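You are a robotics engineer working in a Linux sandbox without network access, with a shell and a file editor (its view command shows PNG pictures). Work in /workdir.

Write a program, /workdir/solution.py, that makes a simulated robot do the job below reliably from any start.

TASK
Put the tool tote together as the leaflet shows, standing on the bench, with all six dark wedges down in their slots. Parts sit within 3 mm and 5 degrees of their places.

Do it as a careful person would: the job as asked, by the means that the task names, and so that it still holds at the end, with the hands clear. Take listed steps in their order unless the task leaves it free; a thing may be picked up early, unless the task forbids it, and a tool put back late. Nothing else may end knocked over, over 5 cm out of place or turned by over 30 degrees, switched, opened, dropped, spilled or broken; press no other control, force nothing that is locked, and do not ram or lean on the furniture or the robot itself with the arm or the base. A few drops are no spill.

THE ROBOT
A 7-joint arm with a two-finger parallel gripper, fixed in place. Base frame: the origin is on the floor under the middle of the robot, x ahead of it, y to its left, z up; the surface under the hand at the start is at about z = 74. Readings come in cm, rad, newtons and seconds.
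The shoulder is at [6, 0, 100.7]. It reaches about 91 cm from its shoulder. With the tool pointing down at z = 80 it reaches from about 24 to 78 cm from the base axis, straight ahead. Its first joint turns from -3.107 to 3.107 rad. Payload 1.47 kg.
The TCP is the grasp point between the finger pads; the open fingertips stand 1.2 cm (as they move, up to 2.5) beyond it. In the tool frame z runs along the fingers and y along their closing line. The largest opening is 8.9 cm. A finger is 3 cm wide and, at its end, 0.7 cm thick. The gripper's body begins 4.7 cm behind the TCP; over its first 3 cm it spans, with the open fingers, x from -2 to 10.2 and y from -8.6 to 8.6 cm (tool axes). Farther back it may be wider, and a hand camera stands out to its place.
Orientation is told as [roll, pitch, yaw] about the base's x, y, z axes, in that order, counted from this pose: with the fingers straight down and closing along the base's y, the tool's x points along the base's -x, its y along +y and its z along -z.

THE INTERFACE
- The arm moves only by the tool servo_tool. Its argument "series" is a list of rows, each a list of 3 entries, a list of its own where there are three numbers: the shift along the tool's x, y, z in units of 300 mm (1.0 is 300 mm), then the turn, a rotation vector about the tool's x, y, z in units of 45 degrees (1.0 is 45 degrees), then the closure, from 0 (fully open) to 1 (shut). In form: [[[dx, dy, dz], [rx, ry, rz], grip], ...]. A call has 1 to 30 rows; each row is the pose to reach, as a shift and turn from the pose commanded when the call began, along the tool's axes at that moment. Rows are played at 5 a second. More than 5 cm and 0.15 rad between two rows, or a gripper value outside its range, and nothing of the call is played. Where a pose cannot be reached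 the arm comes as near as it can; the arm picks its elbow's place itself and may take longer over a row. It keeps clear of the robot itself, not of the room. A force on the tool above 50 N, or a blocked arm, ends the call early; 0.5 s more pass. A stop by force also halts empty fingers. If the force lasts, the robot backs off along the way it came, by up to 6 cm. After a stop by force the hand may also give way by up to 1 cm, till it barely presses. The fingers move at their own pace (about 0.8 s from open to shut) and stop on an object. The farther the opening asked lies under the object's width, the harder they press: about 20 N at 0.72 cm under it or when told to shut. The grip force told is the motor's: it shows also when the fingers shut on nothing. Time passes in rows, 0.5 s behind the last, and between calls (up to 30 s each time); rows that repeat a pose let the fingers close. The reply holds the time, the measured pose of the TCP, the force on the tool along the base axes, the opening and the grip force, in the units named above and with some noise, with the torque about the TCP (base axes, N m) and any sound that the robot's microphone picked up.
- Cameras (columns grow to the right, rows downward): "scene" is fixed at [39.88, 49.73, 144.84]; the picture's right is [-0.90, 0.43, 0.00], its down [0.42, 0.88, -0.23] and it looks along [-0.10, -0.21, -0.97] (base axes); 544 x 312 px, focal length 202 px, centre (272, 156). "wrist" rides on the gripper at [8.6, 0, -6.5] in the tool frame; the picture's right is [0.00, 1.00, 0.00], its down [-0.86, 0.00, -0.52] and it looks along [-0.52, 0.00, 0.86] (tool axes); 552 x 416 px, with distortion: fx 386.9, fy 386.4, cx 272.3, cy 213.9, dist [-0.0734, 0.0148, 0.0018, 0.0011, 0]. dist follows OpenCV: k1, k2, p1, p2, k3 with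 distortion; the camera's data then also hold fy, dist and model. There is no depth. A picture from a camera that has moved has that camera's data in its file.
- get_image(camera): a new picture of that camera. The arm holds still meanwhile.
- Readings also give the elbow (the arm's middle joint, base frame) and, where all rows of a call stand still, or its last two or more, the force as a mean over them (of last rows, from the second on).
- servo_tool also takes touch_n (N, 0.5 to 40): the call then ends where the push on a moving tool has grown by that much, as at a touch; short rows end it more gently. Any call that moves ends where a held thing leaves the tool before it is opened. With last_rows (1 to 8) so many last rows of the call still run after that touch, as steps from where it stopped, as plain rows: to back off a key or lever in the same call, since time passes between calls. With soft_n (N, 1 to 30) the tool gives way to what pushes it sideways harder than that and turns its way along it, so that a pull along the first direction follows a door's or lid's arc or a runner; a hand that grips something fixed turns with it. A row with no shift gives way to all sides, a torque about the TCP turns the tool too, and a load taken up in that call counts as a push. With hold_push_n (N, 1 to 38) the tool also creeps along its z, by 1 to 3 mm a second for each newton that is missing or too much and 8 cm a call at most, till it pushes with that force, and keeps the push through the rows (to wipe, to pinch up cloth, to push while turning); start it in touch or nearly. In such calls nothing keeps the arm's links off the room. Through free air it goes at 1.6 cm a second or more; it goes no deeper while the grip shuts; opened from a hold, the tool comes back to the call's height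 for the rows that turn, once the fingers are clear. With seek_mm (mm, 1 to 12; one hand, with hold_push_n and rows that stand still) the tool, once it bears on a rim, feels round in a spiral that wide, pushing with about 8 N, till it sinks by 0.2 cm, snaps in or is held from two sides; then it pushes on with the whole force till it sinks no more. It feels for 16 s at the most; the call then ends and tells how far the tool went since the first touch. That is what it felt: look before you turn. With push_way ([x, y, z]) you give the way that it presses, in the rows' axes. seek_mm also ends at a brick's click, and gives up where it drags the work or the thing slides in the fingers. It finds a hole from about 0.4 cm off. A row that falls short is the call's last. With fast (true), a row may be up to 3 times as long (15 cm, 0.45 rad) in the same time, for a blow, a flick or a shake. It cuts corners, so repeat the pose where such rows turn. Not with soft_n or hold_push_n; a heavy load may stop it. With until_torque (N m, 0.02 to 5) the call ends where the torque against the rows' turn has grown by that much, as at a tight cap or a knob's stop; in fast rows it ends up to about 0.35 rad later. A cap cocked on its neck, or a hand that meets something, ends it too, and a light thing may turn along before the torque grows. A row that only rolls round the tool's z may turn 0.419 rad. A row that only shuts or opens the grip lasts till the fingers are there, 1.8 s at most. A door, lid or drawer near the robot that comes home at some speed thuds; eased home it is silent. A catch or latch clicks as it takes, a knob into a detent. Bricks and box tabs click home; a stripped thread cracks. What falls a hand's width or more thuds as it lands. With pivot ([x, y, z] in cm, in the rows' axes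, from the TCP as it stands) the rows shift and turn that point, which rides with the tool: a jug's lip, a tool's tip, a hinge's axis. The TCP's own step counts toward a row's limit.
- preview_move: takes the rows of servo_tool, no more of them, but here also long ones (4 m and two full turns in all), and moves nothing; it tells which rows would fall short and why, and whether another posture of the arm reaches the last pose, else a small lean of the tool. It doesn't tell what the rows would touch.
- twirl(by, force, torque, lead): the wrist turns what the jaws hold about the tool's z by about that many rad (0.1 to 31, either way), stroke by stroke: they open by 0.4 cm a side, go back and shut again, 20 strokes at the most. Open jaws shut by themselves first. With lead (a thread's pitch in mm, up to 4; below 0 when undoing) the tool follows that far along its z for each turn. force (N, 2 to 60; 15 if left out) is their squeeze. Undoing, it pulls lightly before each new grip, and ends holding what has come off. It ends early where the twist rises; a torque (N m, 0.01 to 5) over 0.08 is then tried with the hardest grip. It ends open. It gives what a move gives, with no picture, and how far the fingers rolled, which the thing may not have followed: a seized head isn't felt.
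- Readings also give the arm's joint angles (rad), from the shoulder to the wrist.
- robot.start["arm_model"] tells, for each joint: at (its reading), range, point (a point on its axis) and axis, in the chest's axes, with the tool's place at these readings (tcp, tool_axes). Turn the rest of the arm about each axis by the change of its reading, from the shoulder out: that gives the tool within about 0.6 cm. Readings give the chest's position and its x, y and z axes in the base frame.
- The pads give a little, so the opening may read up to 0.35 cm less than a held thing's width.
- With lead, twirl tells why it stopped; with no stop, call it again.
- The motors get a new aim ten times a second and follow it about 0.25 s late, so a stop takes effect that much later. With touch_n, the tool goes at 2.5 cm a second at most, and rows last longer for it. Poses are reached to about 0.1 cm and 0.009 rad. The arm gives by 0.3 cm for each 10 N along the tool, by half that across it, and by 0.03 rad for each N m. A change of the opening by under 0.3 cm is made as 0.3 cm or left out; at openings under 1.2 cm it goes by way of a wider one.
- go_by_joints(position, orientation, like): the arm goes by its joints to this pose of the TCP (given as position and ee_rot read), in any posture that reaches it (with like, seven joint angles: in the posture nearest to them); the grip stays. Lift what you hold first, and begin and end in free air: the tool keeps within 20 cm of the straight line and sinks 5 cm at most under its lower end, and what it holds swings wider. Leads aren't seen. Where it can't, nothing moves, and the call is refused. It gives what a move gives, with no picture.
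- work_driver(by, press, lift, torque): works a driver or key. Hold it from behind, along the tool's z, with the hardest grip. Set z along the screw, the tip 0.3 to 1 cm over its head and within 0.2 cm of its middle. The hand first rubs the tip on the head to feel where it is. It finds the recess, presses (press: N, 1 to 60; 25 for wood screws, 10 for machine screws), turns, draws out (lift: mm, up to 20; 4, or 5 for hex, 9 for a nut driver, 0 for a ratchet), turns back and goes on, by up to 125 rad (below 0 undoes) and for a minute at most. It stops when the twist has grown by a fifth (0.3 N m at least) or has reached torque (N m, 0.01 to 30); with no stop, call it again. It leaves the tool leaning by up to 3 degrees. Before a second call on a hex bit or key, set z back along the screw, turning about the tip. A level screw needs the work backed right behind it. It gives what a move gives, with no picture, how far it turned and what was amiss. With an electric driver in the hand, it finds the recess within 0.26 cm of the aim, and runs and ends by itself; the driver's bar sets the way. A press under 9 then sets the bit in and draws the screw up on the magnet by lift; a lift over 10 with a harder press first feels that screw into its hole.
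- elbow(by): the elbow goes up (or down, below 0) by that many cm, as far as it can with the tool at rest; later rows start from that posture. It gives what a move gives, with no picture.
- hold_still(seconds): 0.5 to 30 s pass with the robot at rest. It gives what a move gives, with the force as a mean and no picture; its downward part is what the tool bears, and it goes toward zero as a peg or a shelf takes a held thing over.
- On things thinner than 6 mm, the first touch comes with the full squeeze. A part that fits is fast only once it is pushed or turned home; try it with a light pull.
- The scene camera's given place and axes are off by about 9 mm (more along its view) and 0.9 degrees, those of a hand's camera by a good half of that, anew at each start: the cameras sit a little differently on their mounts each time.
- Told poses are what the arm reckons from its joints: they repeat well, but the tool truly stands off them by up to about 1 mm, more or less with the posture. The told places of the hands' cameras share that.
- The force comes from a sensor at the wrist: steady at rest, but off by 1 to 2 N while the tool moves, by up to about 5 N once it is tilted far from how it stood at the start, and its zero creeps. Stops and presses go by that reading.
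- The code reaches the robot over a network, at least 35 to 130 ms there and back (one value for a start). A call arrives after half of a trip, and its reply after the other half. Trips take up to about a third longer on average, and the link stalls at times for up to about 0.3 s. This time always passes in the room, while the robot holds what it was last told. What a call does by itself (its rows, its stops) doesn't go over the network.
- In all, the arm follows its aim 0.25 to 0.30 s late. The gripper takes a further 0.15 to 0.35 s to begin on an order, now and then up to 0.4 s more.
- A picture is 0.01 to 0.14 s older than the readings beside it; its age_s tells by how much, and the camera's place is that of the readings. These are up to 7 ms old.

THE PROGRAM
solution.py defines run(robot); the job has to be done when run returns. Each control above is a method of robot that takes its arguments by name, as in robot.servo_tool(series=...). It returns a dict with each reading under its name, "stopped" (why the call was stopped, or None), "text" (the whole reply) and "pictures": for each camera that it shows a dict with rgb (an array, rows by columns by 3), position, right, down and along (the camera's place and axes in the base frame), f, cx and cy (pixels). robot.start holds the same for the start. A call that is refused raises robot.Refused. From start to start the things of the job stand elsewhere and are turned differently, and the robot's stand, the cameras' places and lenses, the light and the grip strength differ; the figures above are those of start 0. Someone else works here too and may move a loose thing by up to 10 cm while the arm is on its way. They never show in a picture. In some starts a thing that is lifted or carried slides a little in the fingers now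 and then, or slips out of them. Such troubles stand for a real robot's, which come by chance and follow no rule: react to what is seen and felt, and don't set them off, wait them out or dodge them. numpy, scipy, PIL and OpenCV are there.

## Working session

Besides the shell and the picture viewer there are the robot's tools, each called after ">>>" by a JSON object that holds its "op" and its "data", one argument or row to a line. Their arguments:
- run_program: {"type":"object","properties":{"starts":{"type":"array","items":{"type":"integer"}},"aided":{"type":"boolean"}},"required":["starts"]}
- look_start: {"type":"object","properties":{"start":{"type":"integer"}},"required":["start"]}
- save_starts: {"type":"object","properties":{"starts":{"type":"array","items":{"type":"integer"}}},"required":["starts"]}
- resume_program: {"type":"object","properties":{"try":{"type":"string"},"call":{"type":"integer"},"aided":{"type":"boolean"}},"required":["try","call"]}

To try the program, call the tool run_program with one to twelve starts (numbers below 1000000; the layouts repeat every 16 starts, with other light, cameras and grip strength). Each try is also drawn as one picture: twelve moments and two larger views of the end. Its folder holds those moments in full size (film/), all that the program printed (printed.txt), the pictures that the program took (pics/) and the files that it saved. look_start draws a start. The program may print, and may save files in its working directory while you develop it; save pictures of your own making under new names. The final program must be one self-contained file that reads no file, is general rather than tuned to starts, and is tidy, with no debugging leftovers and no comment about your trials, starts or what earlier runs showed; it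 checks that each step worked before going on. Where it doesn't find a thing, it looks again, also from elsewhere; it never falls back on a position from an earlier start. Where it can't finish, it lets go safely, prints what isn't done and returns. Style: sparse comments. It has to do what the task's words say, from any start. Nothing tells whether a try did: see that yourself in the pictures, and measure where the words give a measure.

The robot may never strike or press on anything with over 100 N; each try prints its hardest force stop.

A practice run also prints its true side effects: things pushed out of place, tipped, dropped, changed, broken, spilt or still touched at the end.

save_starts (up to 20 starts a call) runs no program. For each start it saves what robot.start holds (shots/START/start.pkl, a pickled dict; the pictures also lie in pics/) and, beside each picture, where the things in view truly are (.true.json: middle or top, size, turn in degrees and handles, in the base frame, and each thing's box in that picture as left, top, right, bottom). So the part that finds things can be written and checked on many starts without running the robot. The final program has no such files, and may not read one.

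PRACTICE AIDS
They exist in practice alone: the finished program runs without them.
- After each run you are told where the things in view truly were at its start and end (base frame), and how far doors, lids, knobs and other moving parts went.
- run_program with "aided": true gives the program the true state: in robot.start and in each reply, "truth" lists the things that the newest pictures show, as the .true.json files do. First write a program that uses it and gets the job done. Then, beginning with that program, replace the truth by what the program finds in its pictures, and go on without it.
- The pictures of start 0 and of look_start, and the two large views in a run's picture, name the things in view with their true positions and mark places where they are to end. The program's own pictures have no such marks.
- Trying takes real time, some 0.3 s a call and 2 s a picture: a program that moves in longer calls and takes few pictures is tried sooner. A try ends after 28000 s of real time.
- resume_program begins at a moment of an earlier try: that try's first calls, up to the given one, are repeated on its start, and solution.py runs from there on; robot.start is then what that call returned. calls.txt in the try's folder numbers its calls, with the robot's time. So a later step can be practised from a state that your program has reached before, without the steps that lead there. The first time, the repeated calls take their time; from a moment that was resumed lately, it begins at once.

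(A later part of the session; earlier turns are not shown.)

```bash
cd /workdir; cat src/50_plan.py
```

```text
# ---------------------------------------------------------------- planning

HOVER, SPARE = 6.0, 1.4
FIXTURES = (STAND, LEAFLET)


class Seat:
    """Where a part belongs in the bottom's frame, and the straight way in.

    way points back out. gates are the depths still to go at which the part has to enter something.
    leads are the points of the part that enter first; each follows a host, the seat of another part.
    short is the depth at which the fingers let go: a wedge drops the last bit, the bar is pushed.
    A board goes into its grooves heel first, with its toe higher by rise.
    """

    def __init__(self, step, shape, T, way, aside, start, gates, leads, hosts=()):
        self.step, self.shape, self.T, self.way, self.aside, self.start = step, shape, T, way, aside, start
        self.gates, self.leads, self.hosts = gates, np.array(leads, float), hosts
        self.steepest = {WEDGE: 0.7, END: 0.3}.get(shape, 0.05)
        self.short = {WEDGE: 0.7, HANDLE: 2.6}.get(shape, 0.0)
        self.rise = {SIDE: 1.0, DIVIDER: 0.6}.get(shape, 0.0)
        self.thing, self.misses, self.stance = None, 0, np.eye(4)
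        if self.rise:
            heel, toe = self.leads
            along = unit(toe - heel)
            self.stance = shift(0.15 * along) @ spin_about(heel, self.rise / norm(toe - heel) * np.cross(along, Z))


def leaflet_steps():
    signs = (1, -1)

    def place(x, y, z, quarters):
        return shift(x, y, z) @ spin(quarters * QUARTER * Z)

    ends = [Seat(0, END, place(10.7 * s, 0, 0, s + 1), s * X, Z, 5.8, [4.0], [(0.7, 2.6 * t, 3.3) for t in signs])
            for s in signs]
    wedges = [Seat(1, WEDGE, place(12.085 * s, 2.6 * t, 1.8, s - 1), Z, s * X, 3.0, [2.2], [(0, 0, 0)])
              for s in signs for t in signs]
    sides = [Seat(2, SIDE, place(0, 5.6 * t, 2.6, t + 1), Z, t * Y, 11.0, [9.85],
                  [(-10.45 * s * t, 0, 0) for s in signs], ends) for t in signs]
    dividers = [Seat(3, DIVIDER, place(3.4 * s, 0, 4, s), Z, -s * X, 4.9, [4.0],
                     [(5.35 * s * t, 0, 0) for t in signs], sides) for s in signs]
    handle = Seat(4, HANDLE, shift(0, 0, 13.4), X, Z, 26.4, [25.4, 4.0], [(10.7 * s, 0, 0.8) for s in signs], ends)
    keys = [Seat(5, WEDGE, place(12.085 * s, 0, 12.8, s - 1), Z, s * X, 4.2, [2.2], [(0, 0, 0)], [handle])
            for s in signs]
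    return [ends, wedges, sides, dividers, [handle], keys]


def distance_between(a, b):
    return a.shape.gap(b.shape, inv(a.T) @ b.T, 15)


def tilts(poses):
    return np.arccos(np.clip(-poses[..., 2, 2], -1, 1))


def usable(poses, widths, level, steepest=1.1):
    """Which tool poses are steep enough and clear of the bench."""
    good, widths = tilts(poses) < steepest, np.broadcast_to(widths, len(poses))
    for width in np.unique(widths):
        points = np.concatenate([solid.hull for opening in (width, width + SPARE) for solid in hand(opening)])
        some = good & (widths == width)
        good[some] = (poses[some, 2, :3] @ points.T).min(1) + poses[some, 2, 3] > level + 0.17
    return good


@functools.lru_cache(None)
def clear_grips(step):
    """Which grips leave room between the hand and the parts that are in place by this step."""
    steps = leaflet_steps()
    seat = steps[step][0]
    parts = [Thing(BOTTOM, np.eye(4))] + [other for seats in steps[:step + 1] for other in seats if other is not seat]
    grasps = grasps_of(seat.shape)
    clear = tilts(seat.T @ grasps.G) < seat.steepest
    for i in np.nonzero(clear & (seat.shape is not HANDLE))[0]:
        home, width = shift(seat.short * seat.way) @ seat.T @ grasps.G[i], grasps.width[i]
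        stages = [(home, width), (home, width + SPARE), (home @ shift(0, 0, -3), width + SPARE),
                  (shift((seat.start - seat.short) * seat.way) @ home, width)]
        clear[i] = all(hand_gap(part.shape, inv(T) @ part.T, opening, 0.3) > 0.2
                       for T, opening in stages for part in parts)
    return clear


def working_poses():
    """The farthest poses of the hand round the tote, in the bottom's frame."""
    poses = [shift(15.4, y, 12) @ spin(0.26 * Y) for y in (2.6, -2.6)] + [shift(13.5, 0, 24), shift(19, 0, 16.5)]
    return np.array([spin((turn + np.pi) * Z) @ T @ spin(np.pi * Z) @ DOWN for turn in (0, np.pi) for T in poses])


class Plan:
    """Take the thing, seen as `twin`, at `grip` in its frame; hold it by G; bring it to `goal`."""

    def __init__(self, thing, twin, G, width, goal, cost, blockers, skew=np.eye(4)):
        self.thing, self.twin, self.G, self.width, self.goal = thing, twin, G, width, goal
        self.cost, self.blockers, self.grip = cost + 1.5 * len(blockers), blockers, G @ skew


class Planner(Lookout):
    def __init__(self, robot):
        super().__init__(robot)
        self.steps, self.site, self.skyline, self.bumps = leaflet_steps(), None, None, []

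    def loose(self, shape=None):
        return [thing for thing in self.things if thing not in self.tote()
                and thing.shape not in FIXTURES and shape in (None, thing.shape)]

    def open_seats(self, shape=None):
        """The empty seats of the first step that has any."""
        steps = ([seat for seat in step if not seat.thing and shape in (None, seat.shape)] for step in self.steps)
        return next(filter(None, steps), [])

    def tote_to_be(self):
        site = self.bottom.T if self.site is None else self.site
        return [Thing(BOTTOM, site)] + [Thing(seat.shape, site @ seat.T) for step in self.steps[:3] for seat in step]

    def place_of(self, seat, left=0.0):
        """The seat's pose as its hosts really stand, with a depth left to go."""
        T = self.bottom.T @ seat.T
        if seat.hosts and all(host.thing for host in seat.hosts):
            drawn = carry(T, seat.leads)
            real = np.array([carry(host.thing.T @ inv(host.T) @ seat.T, lead)
                             for host, lead in zip(seat.hosts, seat.leads)])
            turn = np.cross(unit(drawn[-1] - drawn[0]), unit(real[-1] - real[0]))
            T = shift(real.mean(0)) @ spin(turn) @ shift(-drawn.mean(0)) @ T
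        return T @ shift(left * seat.way @ seat.T[:3, :3])

    def way_out(self, seat):
        return self.bottom.T[:3, :3] @ seat.way

    def approach(self, seat):
        """Where a part waits before it goes in."""
        aside = self.bottom.T[:3, :3] @ seat.aside * {WEDGE: 1.6, END: 2.2}.get(seat.shape, 0.5)
        return shift(aside) @ self.place_of(seat, seat.start)

    def depth_left(self, seat, T):
        mark = seat.leads.mean(0) if seat.shape is END else seat.shape.middle
        return (carry(inv(self.place_of(seat)) @ T, mark) - mark) @ (seat.way @ seat.T[:3, :3])

    def astray(self, seat, T):
        """How far the leads of a part at T are off their way."""
        on_way = self.place_of(seat, self.depth_left(seat, T))
        return min(norm(carry(T @ twin, seat.leads) - carry(on_way, seat.leads)).max() for twin in seat.shape.twins)

    def in_holes(self, seat, T):
        """For each end, whether a bar at T is in its hole."""
        holes = carry(inv(T) @ self.place_of(seat), seat.leads) - HANDLE.middle
        return (np.abs(holes) < (14.6, 0.8, 0.8)).all(1)

    def engaged(self, seat, T):
        """Whether a part at T has entered the seat, if only by a little."""
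        if seat.shape is HANDLE:
            return self.in_holes(seat, T).any()
        return -4 < self.depth_left(seat, T) < seat.gates[0] - 0.1 and self.astray(seat, T) < 0.5

    def workable(self, poses, widths, steepest=1.1, backs=(HOVER, 0)):
        """Which tool poses are usable and within reach, as is the way back from them."""
        good = usable(poses, widths, self.level, steepest)
        good &= self.beyond_fence(poses[:, :3, 3] - 55 * poses[:, :3, 2]) < 4  # the elbow swings the way the hand leans
        for back in backs:
            if good.any():
                q, reached = self.arm.solve(poses[good] @ shift(0, 0, -back))
                links = self.arm.links(q)
                clear = (links[..., 2] > np.maximum(self.skyline(links), self.level + 9)).all(1)
                good[good] = reached & (clear | (tilts(poses[good]) < 0.35))
        return good

    def hindrances(self, poses, width, fixed):
        """The loose things in the way of the open hand at these poses, or None if a fixed thing is."""
        found, fixtures = set(), [thing for thing in self.things if thing.shape in FIXTURES]
        for T in poses:
            def near(things, gap):
                return {t for t in things if hand_gap(t.shape, inv(T) @ t.T, width + SPARE, 0.5) < gap}

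            if (self.beyond_fence(carry(T, hand(width + SPARE)[1].hull)).max() > 10
                    or near(fixed, 0.15) or near(fixtures, 0.45)):
                return None
            found |= near(set(self.loose()) - set(fixed), 0.45)
        return found

    def in_the_way_of(self, thing, grip, width, fixed):
        """The same for the way to a grip on a thing, and for the closing fingers.

        A grip at which they have met something twice is not tried again.
        """
        bumps = sum(norm((T - grip)[:3, 3]) < 2 and np.abs(np.diag(inv(T) @ grip)).min() > 0.94 for T in self.bumps)
        pinched = {other for other in self.things
                   if other is not thing and hand(width)[0].gap(other.shape, inv(grip) @ other.T, 0.3) < -0.1}
        if bumps < 2 and pinched <= set(self.loose()) - set(fixed):
            found = self.hindrances([grip @ shift(0, 0, -back) for back in (0, 2, 4, HOVER)], width, fixed)
            return None if found is None else found | pinched

    def burden(self, thing):
        """The loose things that lie or lean on this one."""
        return {other for other in self.loose() if other.middle[2] > thing.middle[2] + 0.2
                and abs(other.T[2, 2]) < 0.999 and thing.shape.gap(other.shape, inv(thing.T) @ other.T, 0.3) < 0.2}

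    def swept(self, shape, poses, gap=0.8):
        """The things other than the tote that a part would meet at these poses."""
        return {thing for thing in self.things if thing not in self.tote()
                and any(shape.gap(thing.shape, inv(T) @ thing.T, gap + 0.1) < gap for T in poses)}

    def grip_costs(self, shape, T):
        """Steep, broad grips over the middle are the best."""
        grasps = grasps_of(shape)
        poses = T @ grasps.G
        lever = norm((poses[:, :3, 3] + 1.5 * poses[:, :3, 2] - carry(T, shape.middle))[:, :2])
        hard_to_see = 0.9 * np.abs(grasps.G[:, 0, 1]) if shape is WEDGE else 0
        variety = self.unrest * self.dice.random(len(poses))  # so that a plan that fails is not made again and again
        return tilts(poses) + 0.12 * lever - 0.7 * np.log(grasps.area) + hard_to_see + variety

    def stroke_from(self, seat, tool):
        """How far the fingers can carry the bar from here before they come up to an end."""
        along = (tool[..., :3, 3] - self.place_of(seat)[:3, 3]) @ self.way_out(seat)
        return along - np.where(along > 11, 13.45, -7.95)

    def strokes(self, seat, left, homes):
        """For each grip on the bar, the depth that is left at the end of its stroke."""
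        way = self.way_out(seat)
        along = (homes[:, :3, 3] - self.place_of(seat)[:3, 3]) @ way
        until = np.maximum(seat.short, left - self.stroke_from(seat, shift(left * way) @ homes))
        sees_tip = (homes[:, :3, 0] @ way < -0.9) & (np.abs(along + 7.5) < 0.8)
        for gate in seat.gates:
            if left > gate - 0.3:
                until = np.where(sees_tip, until, np.maximum(until, gate + 0.6))
        return until

    def seat_grips(self, seat, left):
        """The grips that suit the seat, best first: index, cost and the depth that they leave."""
        grasps, place = grasps_of(seat.shape), self.place_of(seat)
        homes, way = place @ grasps.G, self.way_out(seat)
        until = self.strokes(seat, left, homes) if seat.shape is HANDLE else np.full(len(homes), seat.short)
        good = clear_grips(seat.step) & ((until == seat.short) | (until < min(left, seat.gates[0]) - 2))
        for depth, backs in (np.full(len(homes), left), (1.5, 0)), (until, (HOVER, 0)):
            poses = homes[good]
            poses[:, :3, 3] += np.outer(depth[good], way)
            good[good] = self.workable(poses, grasps.width[good], backs=backs)
        costs = self.grip_costs(seat.shape, place) + until
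        if seat.shape is HANDLE:
            costs -= homes[:, :3, 0] @ way  # better with the tote in view
        return sorted(((i, costs[i], until[i]) for i in np.nonzero(good)[0]), key=lambda row: row[1])

    def plan_fitting(self, seat, things, left):
        """The best way to bring one of these things to the seat, or None."""
        grasps, rows = grasps_of(seat.shape), self.seat_grips(seat, left)
        swept = self.swept(seat.shape, [self.place_of(seat, depth) for depth in np.linspace(0, left + 0.6, 12)])
        if not rows or (seat.shape is HANDLE and swept - set(self.loose())):
            return None
        index, swept, options = np.array([row[0] for row in rows]), swept & set(self.loose()), []
        homes = self.place_of(seat) @ grasps.G[index]
        fixed = [part for part in self.tote() if seat.shape is HANDLE or (part.seat and part.seat.step > seat.step)]

        @functools.lru_cache(None)
        def at_seat(i, until):
            poses = [self.place_of(seat, depth) @ grasps.G[i] for depth in np.linspace(until, left, 4)]
            return self.hindrances(poses + [poses[0] @ shift(0, 0, -back) for back in (2, 4)], grasps.width[i], fixed)

        for thing, twin in itertools.product(things, seat.shape.twins):
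            poses = thing.T @ twin @ grasps.G[index]
            far = 0.015 * norm(thing.middle - self.place_of(seat)[:3, 3])
            if left == seat.start or norm(rotvec(inv(self.place_of(seat)) @ thing.T @ twin)) < 1:
                for k in np.nonzero(self.workable(poses, grasps.width[index], 0.8))[0]:
                    cost = rows[k][1] + tilts(poses[k]) + far + 0.15 * self.arm.swing(poses[k], homes[k])
                    options.append((cost, k, thing, twin))
        best = None
        for cost, k, thing, twin in sorted(options, key=lambda option: option[0]):
            if best and cost > best.cost - 0.2:
                break
            i, _, until = rows[k]
            G, width, there = grasps.G[i], grasps.width[i], at_seat(i, until)
            if there is None:
                continue
            here = self.in_the_way_of(thing, thing.T @ twin @ G, width, [thing, *self.tote()])
            if here is not None:
                plan = Plan(thing, twin, G, width, until, cost, (here | there | swept | self.burden(thing)) - {thing})
                best = plan if best is None or plan.cost < best.cost else best
        return best

    def stays_at_hand(self, thing):
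        """Whether the thing can still be taken by a good grip when the tote is built."""
        grasps, twins, fixed = grasps_of(thing.shape), thing.shape.twins, self.tote_to_be()
        grips = np.argsort(self.grip_costs(thing.shape, thing.T))[:16]
        poses = np.concatenate([thing.T @ twin @ grasps.G[grips] for twin in twins])
        widths = np.tile(grasps.width[grips], len(twins))
        return any(self.in_the_way_of(thing, poses[k], widths[k] + 1, fixed) is not None
                   for k in np.nonzero(self.workable(poses, widths))[0])

    def free_spots(self, thing, rest):
        """Poses on the bench with room round them, clear of the work on the tote, and their costs."""
        reach, shape = 19 if self.open_seats(END) else 15, thing.shape
        taken = [other.corners for other in self.things if other is not thing]
        taken.append(carry(self.tote_to_be()[0].T, box(-reach, reach, -7.5, 7.5, 0, 0)))
        bench = Chart.covered([self.outline])
        room = Chart(np.minimum(Chart.distances(Chart.covered(taken)).values, 3 * Chart.distances(1 - bench).values))
        grid = Chart.SPOTS[::3, ::3][bench[::3, ::3] > 0]
        awkward = np.maximum(0, np.abs(norm(grid - self.arm.shoulder[:2]) - 48) - 12)
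        far = 0.02 * norm(grid - thing.middle[:2]) + 0.01 * norm(grid - self.bottom.middle[:2])
        far += sum(3 * (norm(grid - stop) < 6) for stop in thing.stops)
        skin, rows = np.r_[shape.hull, carry(inv(rest), underside(carry(rest, shape.skin), 1.2))], []
        for turn in np.linspace(0, 2 * np.pi, 24 if shape.radius > 8 else 12, endpoint=False):
            T = shift(0, 0, self.level) @ spin(turn * Z) @ self.square @ rest
            least = room(grid[:, None] + carry(T, skin)[:, :2]).min(1)
            costs = far + 0.1 * awkward + 0.5 * np.maximum(0, 5 - least) + self.unrest * self.dice.random(len(grid))
            costs[least < 1.5] = np.inf
            for _ in range(12):
                k = costs.argmin()
                rows += [(shift(*grid[k], 0) @ T, costs[k])] if costs[k] < np.inf else []
                costs[norm(grid - grid[k]) < 7] = np.inf
        return np.array([T for T, _ in rows]).reshape(-1, 4, 4), np.array([cost for _, cost in rows])

    def resting_places(self, thing, rests, steepest, margin):
        """The free places for a thing: their poses, the cost of going on from each, and of each grip there.

        A thing that has fallen over may need several moves, with a new grip for each, to reach its seat.
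        """
        shape, grasps, tables = thing.shape, grasps_of(thing.shape), []
        relief = self.relief([other for other in self.things if other is not thing] + self.tote_to_be(), margin)
        for rest in rests:
            spots, costs = self.free_spots(thing, rest)
            for twin in shape.twins if len(spots) else ():
                grips = np.nonzero(usable(rest @ twin @ grasps.G, grasps.width, -0.02, steepest))[0]
                _, samples, family = np.unique(grasps.family[grips], return_index=True, return_inverse=True)
                good = np.zeros((len(spots), len(samples)), bool)
                for k, i in enumerate(grips[samples]):
                    skin = hand_skin(grasps.width[i] + SPARE)
                    skin = underside(carry(rest @ twin @ grasps.G[i], np.r_[skin, skin - HOVER * Z]), 1.3)
                    skin = carry(inv(rest), skin) @ spots[:, :3, :3].transpose(0, 2, 1) + spots[:, None, :3, 3]
                    good[:, k] = (skin[..., 2] > relief(skin)).all(1)
                at, by = np.nonzero(good)
                tried = grips[samples[by]]
                good[at, by] = self.workable(spots[at] @ twin @ grasps.G[tried], grasps.width[tried])
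                table = np.where(good[:, family], self.grip_costs(shape, rest @ twin)[grips] + 2, np.inf)
                tables.append((rest, spots @ twin, costs, grips, table.astype(np.float32)))
        to_seat = np.full(len(grasps.G), 30.0)
        for i, cost, _ in (row for seat in self.open_seats(shape) for row in self.seat_grips(seat, seat.start)):
            to_seat[i] = min(to_seat[i], cost + 2)
        to_seat[tilts(grasps.G) > 0.75] = np.inf
        for _ in range(4):
            onward = [np.min([(table + to_seat[grips]).min(1, initial=99) for other, _, _, grips, table in tables
                              if other is rest], 0) + costs for rest, _, costs, _, _ in tables]
            for (_, _, _, grips, table), ahead in zip(tables, onward):
                to_seat[grips] = np.minimum(to_seat[grips], (table + ahead[:, None]).min(0))
        return [(spots, ahead, grips, table) for (_, spots, _, grips, table), ahead in zip(tables, onward)]

    def best_spot(self, thing, G, width, spots, costs):
        """The cheapest of these spots at which the thing can be set down by this grip, and its cost; or None."""
        order = np.argsort(costs)[:min(30, (costs < 99).sum())]
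        for k in order[self.workable(spots[order] @ G, width)]:
            if self.in_the_way_of(thing, spots[k] @ G, width, self.tote()) in (set(), {thing}):
                return spots[k], costs[k]

    def plan_moving(self, thing, staying):
        """The best way to set a thing down elsewhere, on its way to a seat, while some others stay; or None."""
        shape, grasps, best = thing.shape, grasps_of(thing.shape), None
        for rests, steepest, margin in (shape.rests[:1], 0.3, 1.5), (shape.rests, 1.1, 1.0), (shape.rests, 1.1, 0.5):
            if steepest < 1 and abs(thing.T[2, 2]) < 0.97:
                continue
            places, ahead = self.resting_places(thing, rests, steepest, margin), np.full(len(grasps.G), np.inf)
            for _, onward, grips, table in places:
                ahead[grips] = np.minimum(ahead[grips], (table + onward[:, None]).min(0))
            costs, tried = ahead + self.grip_costs(shape, thing.T), collections.Counter()
            for angle in 0, 0.2, -0.2, 0.4, -0.4:
                skew, index = spin_about(1.5 * Z, angle * X), np.argsort(costs)[:(costs < 99).sum()]
                for i in index[self.workable(thing.T @ grasps.G[index] @ skew, grasps.width[index])]:
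                    G, width, penalty = grasps.G[i], grasps.width[i], 8 * abs(angle)
                    tried[angle, grasps.family[i]] += 1
                    if (best and costs[i] + penalty > best.cost - 0.3) or tried[angle, grasps.family[i]] > 8:
                        continue
                    here = self.in_the_way_of(thing, thing.T @ G @ skew, width, [thing, *staying, *self.tote()])
                    offers = ((spots, onward + table[:, grips == i].min(1, initial=99))
                              for spots, onward, grips, table in places)
                    there = here is not None and self.best_spot(thing, G, width, *map(np.concatenate, zip(*offers)))
                    if there:
                        plan = Plan(thing, np.eye(4), G, width, there[0], costs[i] - ahead[i] + there[1] + penalty,
                                    here | self.burden(thing), skew)
                        best = plan if best is None or plan.cost < best.cost else best
            if best and best.cost < 34:
                break
        return best

    def spot_for_held(self):
        """A free pose on the bench for what is held, with the grip as it is, or None."""
        thing, G, below = self.held, inv(self.hold), levelled(self.held.T, self.level)
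        if (thing.T[2, 2] > 0.99 and Chart(Chart.covered([self.outline]))(below[:3, 3])
                and all(thing.shape.gap(other.shape, inv(below) @ other.T, 0.6) > 0.5
                        for other in self.things if other is not thing)
                and self.best_spot(thing, G, self.width, below[None], np.zeros(1))):
            return below
        for rest, twin in itertools.product(thing.shape.rests, thing.shape.twins):
            if tilts(rest @ twin @ G) < 1.1:
                spots, costs = self.free_spots(thing, rest @ twin)
                found = self.best_spot(thing, G, self.width, spots,
                                       costs + [0.2 * self.arm.swing(self.arm.T, T @ G) for T in spots])
                if found:
                    return found[0]

    def clearing_steps(self, thing):
        """Steps over the bench that do not bring a thing closer to others; those into the open come first."""
        def gaps(step):
            moved = [Thing(thing.shape, shift(k * step) @ thing.T) for k in (0, 0.2, 0.4, 0.7, 1)]
            return [min(5, *(distance_between(a, b) for b in self.things if b is not thing)) for a in moved]

        inside, rows = Chart.distances(1 - Chart.covered([self.outline])), []
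        for step in (5 * carry(spin(turn * Z), X) for turn in np.arange(16) * np.pi / 8):
            room, margin = gaps(step), min(5, inside(thing.middle + step))
            if min(room) > room[0] - 0.3 and margin > 0:
                rows.append((sum(room) + margin + 3 * self.unrest * self.dice.random(), step))
        return [step for _, step in sorted(rows, key=lambda row: -row[0])]

    def plan_drawing(self, thing):
        """A way to pinch a thing that is hemmed in and to draw it out, or None."""
        if all(distance_between(thing, other) > 4 for other in self.things if other is not thing):
            return None
        grasps, steps, fixed = grasps_of(thing.shape, True), self.clearing_steps(thing), [thing, *self.tote()]
        poses = thing.T @ grasps.G
        order = np.argsort(tilts(poses) - 0.7 * np.log(grasps.area) + self.unrest * self.dice.random(len(poses)))
        for i in order[self.workable(poses[order], grasps.width[order])]:
            width = grasps.width[i]
            for step in steps if self.in_the_way_of(thing, poses[i], width, fixed) == set() else ():
                path = np.array([shift(k * step) @ poses[i] for k in (0.2, 0.5, 1)])
                if self.workable(path, width).all() and self.hindrances(path, width, self.tote()) in (set(), {thing}):
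                    return Plan(thing, np.eye(4), grasps.G[i], width, shift(step) @ thing.T, 0, set())

    def plan_dragging(self, thing):
        """Two tool poses between which the shut fingertips can drag a thing out by its top, or None."""
        shape, fingers, others = thing.shape, hand(0)[0], [other for other in self.things if other is not thing]

        def top(offset):
            plumb = thing.middle + offset + np.outer(np.arange(10, -1, -0.05), Z)
            return plumb[shape.inside(carry(inv(thing.T), plumb))][:1]

        for step in self.clearing_steps(thing):
            spots = np.concatenate([top(k * step) for k in (0, -0.08, 0.2)])
            for lean, spot, side, quarters in itertools.product((0, 0.3, 0.6), spots, (0, 0.5, -0.5, 1, -1), range(4)):
                T = spin((heading(step) + side) * Z) @ spin(lean * Y) @ spin(quarters * QUARTER * Z) @ DOWN
                tips = carry(T, fingers.hull)
                T = shift(spot - tips[tips[:, 2] < tips[:, 2].min() + 0.1].mean(0)) @ T
                if lean and fingers.gap(shape, inv(T) @ thing.T) < -0.12:
                    continue
                poses = np.array([T @ shift(0, 0, -4), T, shift(step / 2) @ T, shift(step) @ T])
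                if self.workable(poses, 0, backs=(0,)).all() and all(
                        hand_gap(other.shape, inv(P) @ other.T, 0, 0.5) > 0.3 for P in poses for other in others):
                    return poses[[1, 3]]

    def good_sites(self, sites, margin):
        """Yields those poses of the bottom at which all the work is within reach and clear of the fixtures."""
        for some in np.array_split(sites, len(sites) // 100 + 1):
            poses = some[:, None] @ working_poses()
            poses[..., :3, 3] += margin * unit((poses[..., :3, 3] - self.arm.shoulder) * [1, 1, 0])
            reached = self.arm.solve(poses)[1].reshape(len(some), 2, -1)
            for site in some[reached[..., :3].all((1, 2)) & reached[..., 3].any(1)]:
                ends = [site @ shift(left * seat.way) @ seat.T for seat in self.steps[0] for left in (0, 3, 6)]
                hands = [site @ T @ shift(0, 0, k) for T in working_poses() for k in (0, 5)]
                if (not self.swept(END, ends, 0.3 + margin) - set(self.loose())
                        and self.hindrances(hands, 2.4, []) is not None):
                    yield site

    def plan_sliding(self, hemmed=()):
        """The best way to slide the bottom to a good site, well away from the things that it hems in; or None."""
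        bottom, grasps, best = self.bottom, grasps_of(BOTTOM), None
        steps = np.arange(-13.5, 14, 1.5)
        moves = np.array(list(itertools.product(steps, steps, np.linspace(-0.6, 0.6, 13))))
        moves = moves[np.argsort(norm(moves * [1, 1, 12]))]
        sites = (bottom.T @ shift(x, y, 0) @ spin(turn * Z) for x, y, turn in moves)
        sites = np.array([T for T in sites if all(BOTTOM.gap(t.shape, inv(T) @ t.T, 5) > 4 for t in hemmed)])
        grips = sorted(np.nonzero((tilts(grasps.G) < 0.3) & (grasps.area > 2.5))[0], key=lambda i: tilts(grasps.G[i]))
        for site in itertools.islice(self.good_sites(sites, 2.0), 25):
            path, cost = line(bottom.T, site, 1.5), 0.2 * BOTTOM.apart(site, bottom.T)
            swept = self.swept(BOTTOM, path)
            for i in grips if swept <= set(self.loose()) - set(hemmed) else ():
                G, width = grasps.G[i], grasps.width[i]
                if self.workable(np.array([bottom.T, site]) @ G, width).all():
                    here = self.in_the_way_of(bottom, bottom.T @ G, width, [bottom, *hemmed])
                    there = self.hindrances([T @ G for T in path], width, hemmed)
                    if here is not None and there is not None:
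                        plan = Plan(bottom, np.eye(4), G, width, site, cost, here | there | swept)
                        best = plan if best is None or plan.cost < best.cost else best
                        break
        return best
```

```bash
cd /workdir; cat src/45_lookout.py; cat tmp/ck.py; cat dev.sh; cat src/x_base.py
```

```text
# ---------------------------------------------------------------- finding things

STOCK = {BOTTOM: 1, LEAFLET: 1, END: 2, SIDE: 2, STAND: 1, HANDLE: 1, DIVIDER: 2, WEDGE: 6}
# Spots to look at (ahead of the bottom and to its left), with the view's azimuth and slant.
FIRST_TOUR = [(12, -12, -0.8, 0.8), (12, -36, -1.0, 0.55), (-2, -40, -1.9, 0.1), (-10, -26, -2.4, 0.32),
              (0, 0, -1.9, 0.55), (-8, 0, 3.1, 0.1), (0, 0, 1.9, 0.55), (-12, 28, 2.4, 0.32), (0, 34, 1.6, 0.1),
              (10, 28, 1.0, 0.55), (10, 10, 0.8, 0.8)]
SECOND_TOUR = [(-22, 30, 2.4, 0.55), (-24, -5, 3.1, 0.32), (-14, -45, -1.9, 0.55), (5, -52, -1.2, 0.55)]
THIRD_TOUR = [(24, -30, -0.6, 0.55), (22, 0, 0.4, 0.32), (20, 25, 0.8, 0.55), (-5, 42, 1.6, 0.55), (0, 0, 2.4, 0.1)]

AT_REST = np.array([0.1, 0.1, 0.005, 0.0003, 0.0003, 0.02])
AS_A_WHOLE = np.array([0.3, 0.3, 0.03, 0.0007, 0.0007, 0.03])
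IN_PLAY = np.array([0.02, 0.02, 0.002, 0.0002, 0.001, 0.003])
IN_HOLES = np.array([0.3, 0.001, 0.001, 0.0001, 0.0001, 0.0001])
GUIDED = np.array([0.008, 0.008, 0.1, 0.0003, 0.0003, 0.002])
IN_HAND = np.array([0.05, 0.02, 0.03, 0.003, 0.005, 0.003])
JUST_TAKEN = np.array([0.05, 0.02, 0.001, 0.003, 0.0001, 0.003])
SAGGED = np.array([0.001, 0.02, 1.5, 0.003, 0.0001, 0.003])
SWUNG = np.array([0.001, 0.02, 0.001, 0.003, 0.4, 0.003])
KNOCKED = np.array([1.5, 0.02, 1.5, 0.003, 0.4, 0.003])
PAD_RADIUS = 2.1  # how far out the pads' friction acts against a turn


def levelled(T, z):
    return shift(*T[:2, 3], z) @ spin(heading(T[:3, 0]) * Z)


def between_pads(hold, before):
    """The new hold, freed of those changes that the pads do not allow."""
    off = hold @ inv(before)
    return shift(off[:3, 3] * [1, 0, 1]) @ spin(rotvec(off) * Y) @ before


def best_of(fits):
    return max(fits, key=lambda fit: fit.merit)


class Lookout(Bench):
    """Finds the things on the bench and keeps track of them."""
    tote_seen = held_seen = False

    def rough_bottom(self):
        view = self.arm.view_of('scene', Camera())
        grid = floor_grid((15, -60), (90, 80), 0.7)
        uv, framed = view.project(at_height(grid, self.level))
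        near = np.abs(norm(grid - self.arm.shoulder[:2]) - 54) < 26
        view.camera.bench = bench_colour(sample(view.colour, uv)[framed & near])
        evidence = evidence_for(BOTTOM, [view], [], grid, self.level)
        T = template_peaks(BOTTOM, BOTTOM.rests[0], evidence, grid, near, 1)[0][1]
        return self.facing(shift(0, 0, self.level) @ T)

    def facing(self, T):
        """The bottom's pose, turned so that x points away from the robot."""
        away = T[:2, 1] @ (T[:3, 3] - self.arm.shoulder)[:2] > 0
        return T @ spin((QUARTER if away else -QUARTER) * Z)

    def tour(self, frame, stops):
        return [view for u, v, azimuth, slant in stops
                for view in self.view(carry(frame, [u, v, 0]), 42, heading(frame[:, 0]) + azimuth, slant)]

    def find_bottom(self, frame, views):
        grid = carry(frame, at_height(floor_grid((-15, -30), (15, 30), 1.0), 0))
        colours = [sample(view.colour, uv)[framed] for view in views for uv, framed in [view.project(grid)]]
        self.arm.camera.bench = bench_colour(np.concatenate(colours))
        for fit in search(BOTTOM, views, [], frame[:3, 3], 35, BOTTOM.rests):
            bottom = Thing(BOTTOM, fit.T)
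            self.arm.camera.offset = np.eye(4)
            rise = calibrate(self.arm.camera, [bottom], views, WIDE)
            if Fit([bottom], views, [], spans=(2, 2)).score > 0.55:
                self.level += rise
                return bottom
        self.arm.camera.offset = np.eye(4)

    def hunt(self, shape, views, find):
        """The pose of one more thing of this shape among the fits that find(views) gives, or None.

        Doubtful finds get a closer look.
        """
        fits = []
        for k in range(4):
            fits = find(views) + [Fit([Thing(shape, fit.T)], views, [t for t in self.things if not t.lost], spans=NEAR)
                                  for fit in fits]
            top = max((fit.score for fit in fits), default=0)
            if top < (0.35 if k < 3 else 0.55 - 0.06 * self.unrest):
                return None
            fit = best_of(fit for fit in fits if fit.score > top - 0.08)
            if k == 3 or (fit.score > 0.72 and fit.count > 8 * shape.radius + 40):
                return fit.T
            middle, fits = carry(fit.T, shape.middle), [fit]
            views += self.view(middle, 22 if shape is WEDGE else 36,
                               heading(middle - self.arm.shoulder) + (1.6, -1.6, 0)[k], 0.2)

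    def take_stock(self, frame, views, any_way_up):
        spot = carry(frame, (0, -5, 0))
        for shape, number in STOCK.items():
            rests = shape.rests if any_way_up else shape.rests[:1]
            while len(self.of(shape)) < number:
                T = leaflet_pose(views, frame) if shape is LEAFLET else self.hunt(
                    shape, views, lambda views: search(shape, views, self.things, spot, 62, rests))
                if T is None:
                    break
                self.things.append(Thing(shape, T))
        return len(self.things) == sum(STOCK.values())

    def survey(self):
        arm, bottom, views = self.arm, None, []
        self.floor = 27
        arm.move(shift(0, 0, max(0, self.level + 33 - arm.T[2, 3])) @ arm.T, 2)
        for _ in range(3):
            frame = self.rough_bottom()
            outward = unit((frame[:3, 3] - arm.shoulder) * [1, 1, 0])
            arm.by_joints(shift(*(arm.shoulder + 42 * outward)[:2], self.level + 35)
                          @ spin((heading(outward) - 0.9) * Z) @ DOWN)
            self.set_outline(carry(frame, box(-14, 14, -30, 28, 0, 0)), frame[:, 0])
            views += self.tour(frame, FIRST_TOUR)
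            bottom = self.find_bottom(frame, views)
            if bottom:
                break
        else:
            raise Trouble('the bottom is not to be seen')
        self.bottom, self.things = bottom, [bottom]
        frame = self.facing(bottom.T)
        for later, stops in enumerate(([], SECOND_TOUR, THIRD_TOUR)):
            views += self.tour(frame, stops)
            if self.take_stock(frame, views, later == 2):
                break
        parts = [thing for thing in self.things if thing.shape is not LEAFLET]
        self.level += calibrate(arm.camera, parts, views, (4, 3, 2, 2))
        self.set_outline(self.corners(), frame[:, 0])
        self.floor = 0

    def corners(self):
        return np.concatenate([thing.corners for thing in self.things])

    def find_missing(self):
        frame, self.floor = self.facing(self.bottom.T), 18
        views = self.tour(frame, THIRD_TOUR + SECOND_TOUR[::-1] + FIRST_TOUR)
        self.take_stock(frame, views, False) or self.take_stock(frame, views, True)
        self.widen_fence(self.corners())
        self.floor = 0

    def tote(self):
        return [thing for thing in self.things if thing.seat or thing is self.bottom]

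    def move_tote(self, move):
        for thing in self.tote():
            thing.T = rigid(move @ thing.T)

    def refit(self, things, views, close, far):
        """Fits things near where they were, and farther off if they are not seen there."""
        fit = Fit(things, views, self.things, close, spans=NEAR)
        if fit.score < 0.65 and fit.count > 8:
            wide = Fit(things, views, self.things, far, spans=WIDE)
            if wide.score > max(fit.score + 0.12, 0.5) and wide.total > 1.1 * fit.total:
                return wide
        return fit

    def pads_frame(self, tool):
        """The middle of the pads' patch on the held thing, with y across the pads and z upward between them."""
        pad, closing = carry(tool, PAD), tool[:3, 1]
        depths = self.held.shape.distance(carry(inv(self.held.T), pad))
        up = unit(Z - closing[2] * closing)
        return pose(np.c_[np.cross(closing, up), closing, up], pad[depths <= max(0, depths.min())].mean(0))

    def track_held(self, view, just_taken=False):
        """Follows the held thing. Its weight may draw it down between the pads, and swing it if it is held off centre.

        A board is seen edge on, which tells little of its pitch: so it is taken to move in this way only.
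        """
        thing, others = self.held, [other for other in self.things if other is not self.held]
        thing.T = view.tool @ self.first_hold
        pads = self.pads_frame(view.tool)
        lever = carry(inv(pads), thing.middle)[0]
        bite = carry(inv(pads), thing.corners)[:, 2].max() - carry(inv(pads) @ view.tool, PAD)[:, 2].min()
        swings = abs(lever) > 0.4
        pivot = pads @ shift(-PAD_RADIUS ** 2 / lever * X) if swings else pads

        def fitted(spread, about, spans, move=np.eye(4)):
            return Fit([Thing(thing.shape, about @ move @ inv(about) @ thing.T)], [view], others, spread, about, spans)

        def slid(sag, spans):
            move = spin(sag / carry(inv(pivot), thing.middle)[0] * Y) if swings else shift(-sag * Z)
            return fitted(np.maximum(SWUNG if swings else SAGGED, 0 if edge_on else IN_HAND), pivot, spans, move)

        edge_on = thing.shape in (SIDE, DIVIDER) and self.width < 2
        if edge_on:
            fit = first = fitted(JUST_TAKEN, pads, NEAR) if just_taken else slid(0, NEAR)
        else:
            fit = first = fitted(IN_HAND, pads, NEAR)
        if fit.score < 0.85 and not just_taken:
            sunk = [slid(sag, WIDE[3:]) for sag in np.arange(0, min(bite, 3.6) + abs(lever) / 2, 0.45)]
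            fit = best_of([fit] + [other for other in sunk if other.score > 0.5 and other.merit > 1.2 * fit.merit
                                   and carry(other.T, thing.shape.middle)[2] < thing.middle[2] - 0.1])
        unforced = fit
        if fit.score < (0.55 if thing.shape is not WEDGE else 0 if fit is first else 0.75):
            knocked = [fitted(KNOCKED, pads, WIDE[2:], shift(-sag * Z) @ spin(turn * Y))
                       for sag in np.arange(0, min(bite, 3.6), 1.2) for turn in (0, -0.25, 0.25)]
            fit = best_of([fit] + [other for other in knocked if other.score > 0.66 and other.merit > 1.3 * fit.merit])
        if thing.shape is HANDLE or (thing.shape is SIDE and (fit is not unforced or fit.score < 0.5)):
            fit = lengthwise(thing, fit, [view], others)
        self.held_seen = fit.score > 0.3 - 0.1 * self.unrest or fit.count < 60 or thing.shape is WEDGE
        if fit.score > 0.35:
            self.hold = inv(view.tool) @ fit.T
            if just_taken or fit is not first or thing.shape.apart(fit.T, thing.T) > 0.25:
                self.first_hold = between_pads(self.hold, self.first_hold)
        thing.T = view.tool @ self.hold

    def lean_ends(self, angle):
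        for end in self.tote():
            if end.shape is END:
                upright = levelled(end.T, self.bottom.T[2, 3])
                end.T = spin_about(upright[:3, 3], angle * self.bottom.T[:3, 1]) @ upright

    def track_tote(self, views):
        """Follows the tote as a whole, then each part in its play. The bar can make the ends lean."""
        bottom, fits = self.bottom, {}
        self.move_tote(levelled(bottom.T, self.level) @ inv(bottom.T))
        for lean in (0, 0.022, -0.022, 0.045, -0.045) if len(self.tote()) > 10 else (0,):
            self.lean_ends(lean)
            fits[lean] = self.refit(self.tote(), views, AS_A_WHOLE, ON_BENCH)
            if fits[0].score > 0.75 or fits[0].count < 50:
                break
        lean = max(fits, key=lambda lean: fits[lean].merit)
        fit = fits[lean]
        self.lean_ends(lean)
        self.tote_seen = fit.count > 50 and fit.score > 0.45
        if self.tote_seen:
            self.move_tote(fit.move)
            for thing in self.tote():
                fit = Fit([thing], views, self.things, IN_PLAY, thing.T, (4, 3, 2, 2))
                if fit.count > 25 and fit.score > 0.5:
                    thing.T = fit.T
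        elif fit.count > 55 and fit.score < (0.35 if fit.count > 150 else 0.15):
            bottom.lost = True

    def review(self, views):
        """Brings all that the pictures show up to date."""
        self.track_tote(views)
        for thing in self.things:
            if thing not in [self.held, *self.tote()] and thing.shape is not LEAFLET and not thing.lost:
                at_rest = abs(thing.corners[:, 2].min() - self.level) < 0.5 and any(
                    np.abs((rest @ twin)[2, :3] - thing.T[2, :3]).max() < 0.02
                    for rest in thing.shape.rests for twin in thing.shape.twins)
                fit = self.refit([thing], views, *((AT_REST, ON_BENCH) if at_rest else (ANYHOW / 5, ANYHOW)))
                if thing.shape is HANDLE:
                    fit = lengthwise(thing, fit, views, self.things)
                if fit.count > 15 and fit.score > 0.6:
                    thing.T = fit.T
                elif fit.count > 25 + 3 * thing.shape.radius and fit.score < 0.3:
                    thing.lost = True

    def look(self, just_taken=False):
        view = self.arm.picture()
        if self.held:
            self.track_held(view, just_taken)
        self.review([view])
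        return view

    def look_at(self, thing):
        """A look from close by. A thing that does not fit it well is to be sought anew, unless it just has been."""
        fit = Fit([thing], [self.look()], self.things, IN_PLAY, spans=(2, 2))
        thing.lost |= fit.count > 25 and fit.score < (0.72 if thing.shape is SIDE else 0.55) and not thing.sought

    def tote_candidates(self, spot, radius, views):
        """Fits of the tote as far as it is built, standing within radius of a spot."""
        bottom, tote = self.bottom, self.tote()
        others = [other for other in self.things if other not in tote and not other.lost]
        body = Solid(np.concatenate([carry(inv(bottom.T) @ part.T, part.shape.blocks) for part in tote]))
        body.twins = BOTTOM.twins[:1]
        grid = floor_grid(spot[:2] - radius - 20, spot[:2] + radius + 20, 0.5)
        shapes = {part.shape for part in tote} - {SIDE, HANDLE}
        woods = [evidence_for(shape, views, others, grid, self.level) for shape in shapes]
        peaks = template_peaks(body, np.eye(4), lambda z: np.minimum(1, sum(wood(z) for wood in woods)), grid,
                               norm(grid - spot[:2]) < radius, 4)
        moves = [max((shift(self.level * Z) @ T @ twin @ inv(bottom.T) for twin in BOTTOM.twins), key=np.trace)
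                 for _, T in peaks]
        return [Fit([Thing(part.shape, move @ part.T) for part in tote], views, others, spans=WIDE[:4] + WIDE)
                for move in moves]

    def candidates(self, shape, guesses, spot, radius, views):
        """Fits of the shape at some guessed poses, on the bench round a spot, and failing these, anywhere near it."""
        if shape is BOTTOM:
            return self.tote_candidates(spot, radius, views)
        others = [other for other in self.things if not other.lost]

        def fitted(poses, spans=WIDE):
            fits = (Fit([Thing(shape, T)], views, others, ANYHOW, shift(carry(T, shape.middle)), spans) for T in poses)
            return [fit for fit in fits if fit.count > 20 and carry(fit.T, shape.hull)[:, 2].min() > self.level - 0.3
                    and all(overlap(shape, fit.T, other) < 0.25 for other in others)]

        fits = search(shape, views, others, spot, radius, shape.rests) + fitted(guesses)
        if radius < 30 and all(fit.score < 0.75 for fit in fits):
            poses = tumbled_poses(shape, views, others, spot, min(radius, 18))
            flips = [spin_about(shape.middle, np.pi * axis) for axis in (X, Y, Z) if len(shape.twins) < 4]
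            fits += fitted(poses + [T @ flip for T in poses[:1] for flip in flips])
        for _ in range(3):  # in the shade colours mislead, so doubtful fits are also sought by their edges alone
            best = sorted(fits, key=lambda fit: -fit.score)[:3]
            if best and 0.35 < best[0].score < 0.65:
                fits += fitted([fit.T @ shift(self.dice.normal(0, 0.3, 3))
                                @ spin_about(shape.middle, self.dice.normal(0, 0.5 / shape.radius, 3))
                                for fit in best * 4], NEAR)
        return fits

    def find_tote_from_above(self):
        """With something in the hand, only a look from higher up is to be had."""
        self.rise(self.arm.T[2, 3] + 12)
        view = self.look()
        if not self.tote_seen:
            fit = best_of(self.tote_candidates(self.bottom.middle, 15, [view]))
            if fit.score > 0.55 and fit.count > 80:
                self.move_tote(fit.T @ inv(self.bottom.T))

    def find_again(self, thing, guesses):
        """Looks for a lost thing in ever wider circles. Returns the pictures."""
        spot, views = np.r_[thing.middle[:2], self.level], []
        azimuth, frame = heading(spot - self.arm.shoulder), self.facing(self.bottom.T)
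        guesses, self.floor = [T for T in [thing.T, *guesses] if norm(T[:3, 3] - spot) < 30], 18
        try:
            for radius, turns in ((15, (1.5, -1.5, 0)), (28, (2.4, -2.4, 0.7)), (70, ())):
                for turn in turns:
                    views += self.view(spot + 2 * Z, 34 if radius < 20 else 44, azimuth + turn, 0.45)
                if not turns:
                    views += self.tour(frame, FIRST_TOUR + SECOND_TOUR)
                find = functools.partial(self.candidates, thing.shape, guesses, spot, radius)
                T = self.hunt(thing.shape, views, find)
                if T is not None:
                    break
            else:
                raise Trouble(f'a {thing.shape.name} is not to be seen')
        finally:
            self.floor = 0
        if thing is self.bottom:
            self.move_tote(T @ inv(thing.T))
        else:
            thing.T = T
        thing.lost, thing.sought = False, True
        self.widen_fence(thing.corners)
        return views
# load checkpoints and pictures of a run
import sys,glob,json,os
src=open('/workdir/solution.py').read(); exec(src)
from PIL import Image
class _Fake: n=0
_S['r']=_Fake(); _log=lambda *a:print(*a)
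def rundir(k): return glob.glob('/workdir/runs/%s*'%k)[0]
def job(k,n):
    d=rundir(k); f='%s/K%04d.pkl'%(d,n)
    return _load(f if os.path.exists(f) else '%s/S%04d.pkl'%(d,n))
def picfiles(k):
    d=rundir(k); calls=[l.split() for l in open(d+'/calls.txt')]
    ns=[int(c[0]) for c in calls if 'get_image' in c]; fs=sorted(glob.glob(d+'/pics/*.png'),key=lambda f:int(os.path.basename(f).split('_')[0]))
    return dict(zip(ns[::-1],fs[::-1]))
def view(k,n,j,opening=None):
    f=picfiles(k)[n]; p=json.load(open(f[:-4]+'.json')); p['rgb']=np.asarray(Image.open(f).convert('RGB'))
    v=View(p,j.arm.camera,j.arm.opening if opening is None else opening); m=j.arm.camera.mounts
    v.tool=v.told@inv(pose(CAMERA[:3,:3],np.median(m,0)) if m else CAMERA); return v
#!/bin/bash
# dev.sh "python config"
cd /workdir; sed "s|^#DEVCONF|$1|" tmp/dev.py > tmp/dev_built.py; ./build.sh tmp/dev_built.py; python3 -c "import ast;ast.parse(open('solution.py').read())"
import numpy as np, cv2, pickle
from scipy.spatial.transform import Rotation as Rot
DOWN=np.diag([-1.,1.,-1.])
def rz(a): return Rot.from_euler('z',a).as_matrix()
def unit(v): v=np.asarray(v,float); return v/np.linalg.norm(v)
class Arm:
    def __init__(s,robot):
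        s.r=robot; s.last=robot.start; s.p,s.R=s.meas(); s.g=0.0; s.n=0
    def meas(s):
        return np.array(s.last['position'],float), Rot.from_euler('xyz',s.last['ee_rot']).as_matrix()@DOWN
    def move(s,p,R=None,g=None,step=4.0,astep=0.13,**kw):
        p=np.asarray(p,float); R=s.R if R is None else R; g=s.g if g is None else g
        while True:
            d=s.R.T@(p-s.p); w=Rot.from_matrix(s.R.T@R).as_rotvec()
            n=max(1,int(np.ceil(max(np.linalg.norm(d)/step,np.linalg.norm(w)/astep))))
            m=min(n,28)
            rows=[[list(d*k/n/30),list(w*k/n/(np.pi/4)),g] for k in range(1,m+1)]
            if m==n: rows+= [rows[-1]]*2
            s.last=s.r.servo_tool(series=rows,**kw); s.g=g
            s.p=s.p+s.R@d*m/n; s.R=s.R@Rot.from_rotvec(w*m/n).as_matrix()
            pm,Rm=s.meas()
            if s.last['stopped'] or np.linalg.norm(pm-s.p)>0.6:
                print('SHORT',s.last['text']); s.p,s.R=pm,Rm; return False
            if m==n: return True
    def shot(s,name,cam='wrist'):
        o=s.r.get_image(camera=cam); pic=o['pictures'][cam]
        pickle.dump({k:v for k,v in o.items()},open(f'{name}.pkl','wb'))
        return pic
CAMP=np.array([8.6,0,-6.5]); CAMR=np.array([[0,1,0],[-0.8555,0,-0.5179],[-0.5179,0,0.8555]]).T
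def view(cpos,target,az=None):
    a=unit(np.array(target,float)-cpos)
    h=a if az is None else np.array([np.cos(az),np.sin(az),0])
    r=unit(np.cross([0,0,1],h)); r=unit(r-a*(r@a)); d=np.cross(a,r)
    R=Rot.from_matrix(np.c_[r,d,a]@CAMR.T).as_matrix()
    return np.array(cpos)-R@CAMP,R
class Kin:
    def __init__(s,start):
        m=start['arm_model']; s.q0=np.array(m['at']); s.lim=np.array(m['range'])
        C=np.array(start['chest axes']).T; o=np.array(start['chest position'])
        s.pt=np.array(m['point'])@C.T+o; ax=np.array(m['axis'])@C.T; s.ax=ax/np.linalg.norm(ax,axis=1)[:,None]
        s.tcp=C@np.array(m['tcp'])+o; s.R0=Rot.from_matrix(C@np.array(m['tool_axes']).T).as_matrix()
    def fk(s,q):
        R=np.eye(3); t=np.zeros(3); P=[];A=[]
        for i in range(7):
            P.append(R@s.pt[i]+t); A.append(R@s.ax[i])
            Q=cv2.Rodrigues(s.ax[i]*(q[i]-s.q0[i]))[0]
            t=t+R@(s.pt[i]-Q@s.pt[i]); R=R@Q
        return R@s.tcp+t,R@s.R0,np.array(P),np.array(A)
    def ik(s,p,R,q=None):
        if q is None:
            az=np.arctan2(p[1],p[0]-6); yaw=np.arctan2(-R[1,0],-R[0,0])
            q=np.array([az,0.3,0,1.3,0,1.0,(az-yaw+2*np.pi)%(2*np.pi)-np.pi])
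        q=np.array(q,float)
        for it in range(60):
            t,Rt,P,A=s.fk(q); e=np.r_[p-t,30*cv2.Rodrigues(R@Rt.T)[0].ravel()]
            if np.linalg.norm(e)<0.01: break
            J=np.vstack([np.cross(A,t-P).T,30*A.T]); J[:,2]*=0.2
            d=J.T@np.linalg.solve(J@J.T+np.eye(6),e); d[2]*=0.2
            q=np.clip(q+d*min(1,0.4/np.abs(d).max()),s.lim[:,0]+0.03,s.lim[:,1]-0.03)
        return q,np.linalg.norm(e)
def jump(A,K,p,R):
    q,e=K.ik(p,R)
    if e>0.1: print('no ik',np.round(p,1),q.round(2),e); return False
    try: A.last=A.r.go_by_joints(position=list(p),orientation=list(Rot.from_matrix(R@DOWN).as_euler('xyz')),like=list(q))
    except A.r.Refused as ex: print('refused',ex); return False
    A.p,A.R=A.meas(); print('jump',q.round(2),A.last['joint angles'],A.last['stopped'],A.last['clock']); return True
def go(A,K,p,R):
    q,e=K.ik(p,R)
    if e>0.1: print('no ik',np.round(p,1),q.round(2),e); return False
    q0=np.array(A.last['joint angles'])
    n=int(np.abs(q-q0).max()/0.8)+1
    for k in range(1,n+1):
        pp,RR,_,_=K.fk(q0+(q-q0)*k/n); A.move(pp,RR)
    print('go',q.round(2),A.last['joint angles']); return True
```

```bash
cd /workdir; ls runs/048_start332 | head -30; ls runs/048_start332/*.pkl | tail; grep -n "" runs/048_start332/log.txt | sed -n '/ 77[0-9] /,+40p' | head -70 | cut -c1-220
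```

```text
K0041.pkl
K0057.pkl
K0060.pkl
K0063.pkl
K0065.pkl
K0071.pkl
K0076.pkl
K0081.pkl
K0094.pkl
K0096.pkl
K0098.pkl
K0100.pkl
K0111.pkl
K0115.pkl
K0118.pkl
K0122.pkl
K0134.pkl
K0137.pkl
K0140.pkl
K0143.pkl
K0145.pkl
K0152.pkl
K0158.pkl
K0163.pkl
K0168.pkl
K0174.pkl
K0180.pkl
K0193.pkl
K0195.pkl
K0197.pkl
runs/048_start332/S0616.pkl
runs/048_start332/S0646.pkl
runs/048_start332/S0686.pkl
runs/048_start332/S0698.pkl
runs/048_start332/S0736.pkl
runs/048_start332/S0788.pkl
runs/048_start332/S0802.pkl
runs/048_start332/S0818.pkl
runs/048_start332/S0834.pkl
runs/048_start332/S0850.pkl
352: 771   creep False steps 9 of 1.3 F [-0.3, -0.0, -0.2, -0.2, -0.1, 0.0, -0.3, -0.1, 1.4, 2.3]
353: 774 look  tote 0.71/367 [44.94, 36.99, 73.9] [-0.0, -0.0] 
354: 774 check True False [0.02, 0.04, 0.01] [0.0, -0.0, 0.0]
355: 774 inspect
356: 788 check True False [-0.01, -0.01, -0.0] [0.0, -0.0, 0.003]
357: 788 check False False [0.01, -0.13, 0.52] [-0.0, -0.0, 0.006]
358: 788 check False False [-0.0, 0.14, 0.42] [-0.0, -0.0, 0.007]
359: 788 check True False [0.01, 0.04, -0.0] [-0.0, 0.0, -0.0]
360: 788   inspected 12
361: 788 == next divider done 11 clock 1487.0 cpu 269
362: 788 TROUBLE no divider can be brought to its place
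363: 788 == next divider done 11 clock 1487.0 cpu 269
364: 788 TROUBLE no divider can be brought to its place
365: 788 == next divider done 11 clock 1487.0 cpu 269
366: 788 TROUBLE no divider can be brought to its place
367: 788 == next divider done 11 clock 1487.0 cpu 269
368: 788 TROUBLE no divider can be brought to its place
369: 788 inspect
370: 802 check True False [-0.01, -0.02, -0.0] [0.0, -0.0, 0.001]
371: 802   inspected 12
372: 802 == next divider done 11 clock 1537.7 cpu 285
373: 802 TROUBLE no divider can be brought to its place
374: 802 == next divider done 11 clock 1537.7 cpu 285
375: 802 TROUBLE no divider can be brought to its place
376: 802 == next divider done 11 clock 1537.7 cpu 285
377: 802 TROUBLE no divider can be brought to its place
378: 802 inspect
379: 818 check True False [-0.0, -0.03, -0.0] [-0.0, 0.0, 0.001]
380: 818   inspected 12
381: 818 == next divider done 11 clock 1584.5 cpu 301
382: 818 TROUBLE no divider can be brought to its place
383: 818 == next divider done 11 clock 1584.5 cpu 301
384: 818 TROUBLE no divider can be brought to its place
385: 818 == next divider done 11 clock 1584.5 cpu 301
386: 818 TROUBLE no divider can be brought to its place
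387: 818 inspect
388: 834 check True False [-0.0, -0.04, -0.0] [0.0, -0.0, 0.0]
389: 834   inspected 12
390: 834 == next divider done 11 clock 1631.1 cpu 317
391: 834 TROUBLE no divider can be brought to its place
392: 834 == next divider done 11 clock 1631.1 cpu 317
```

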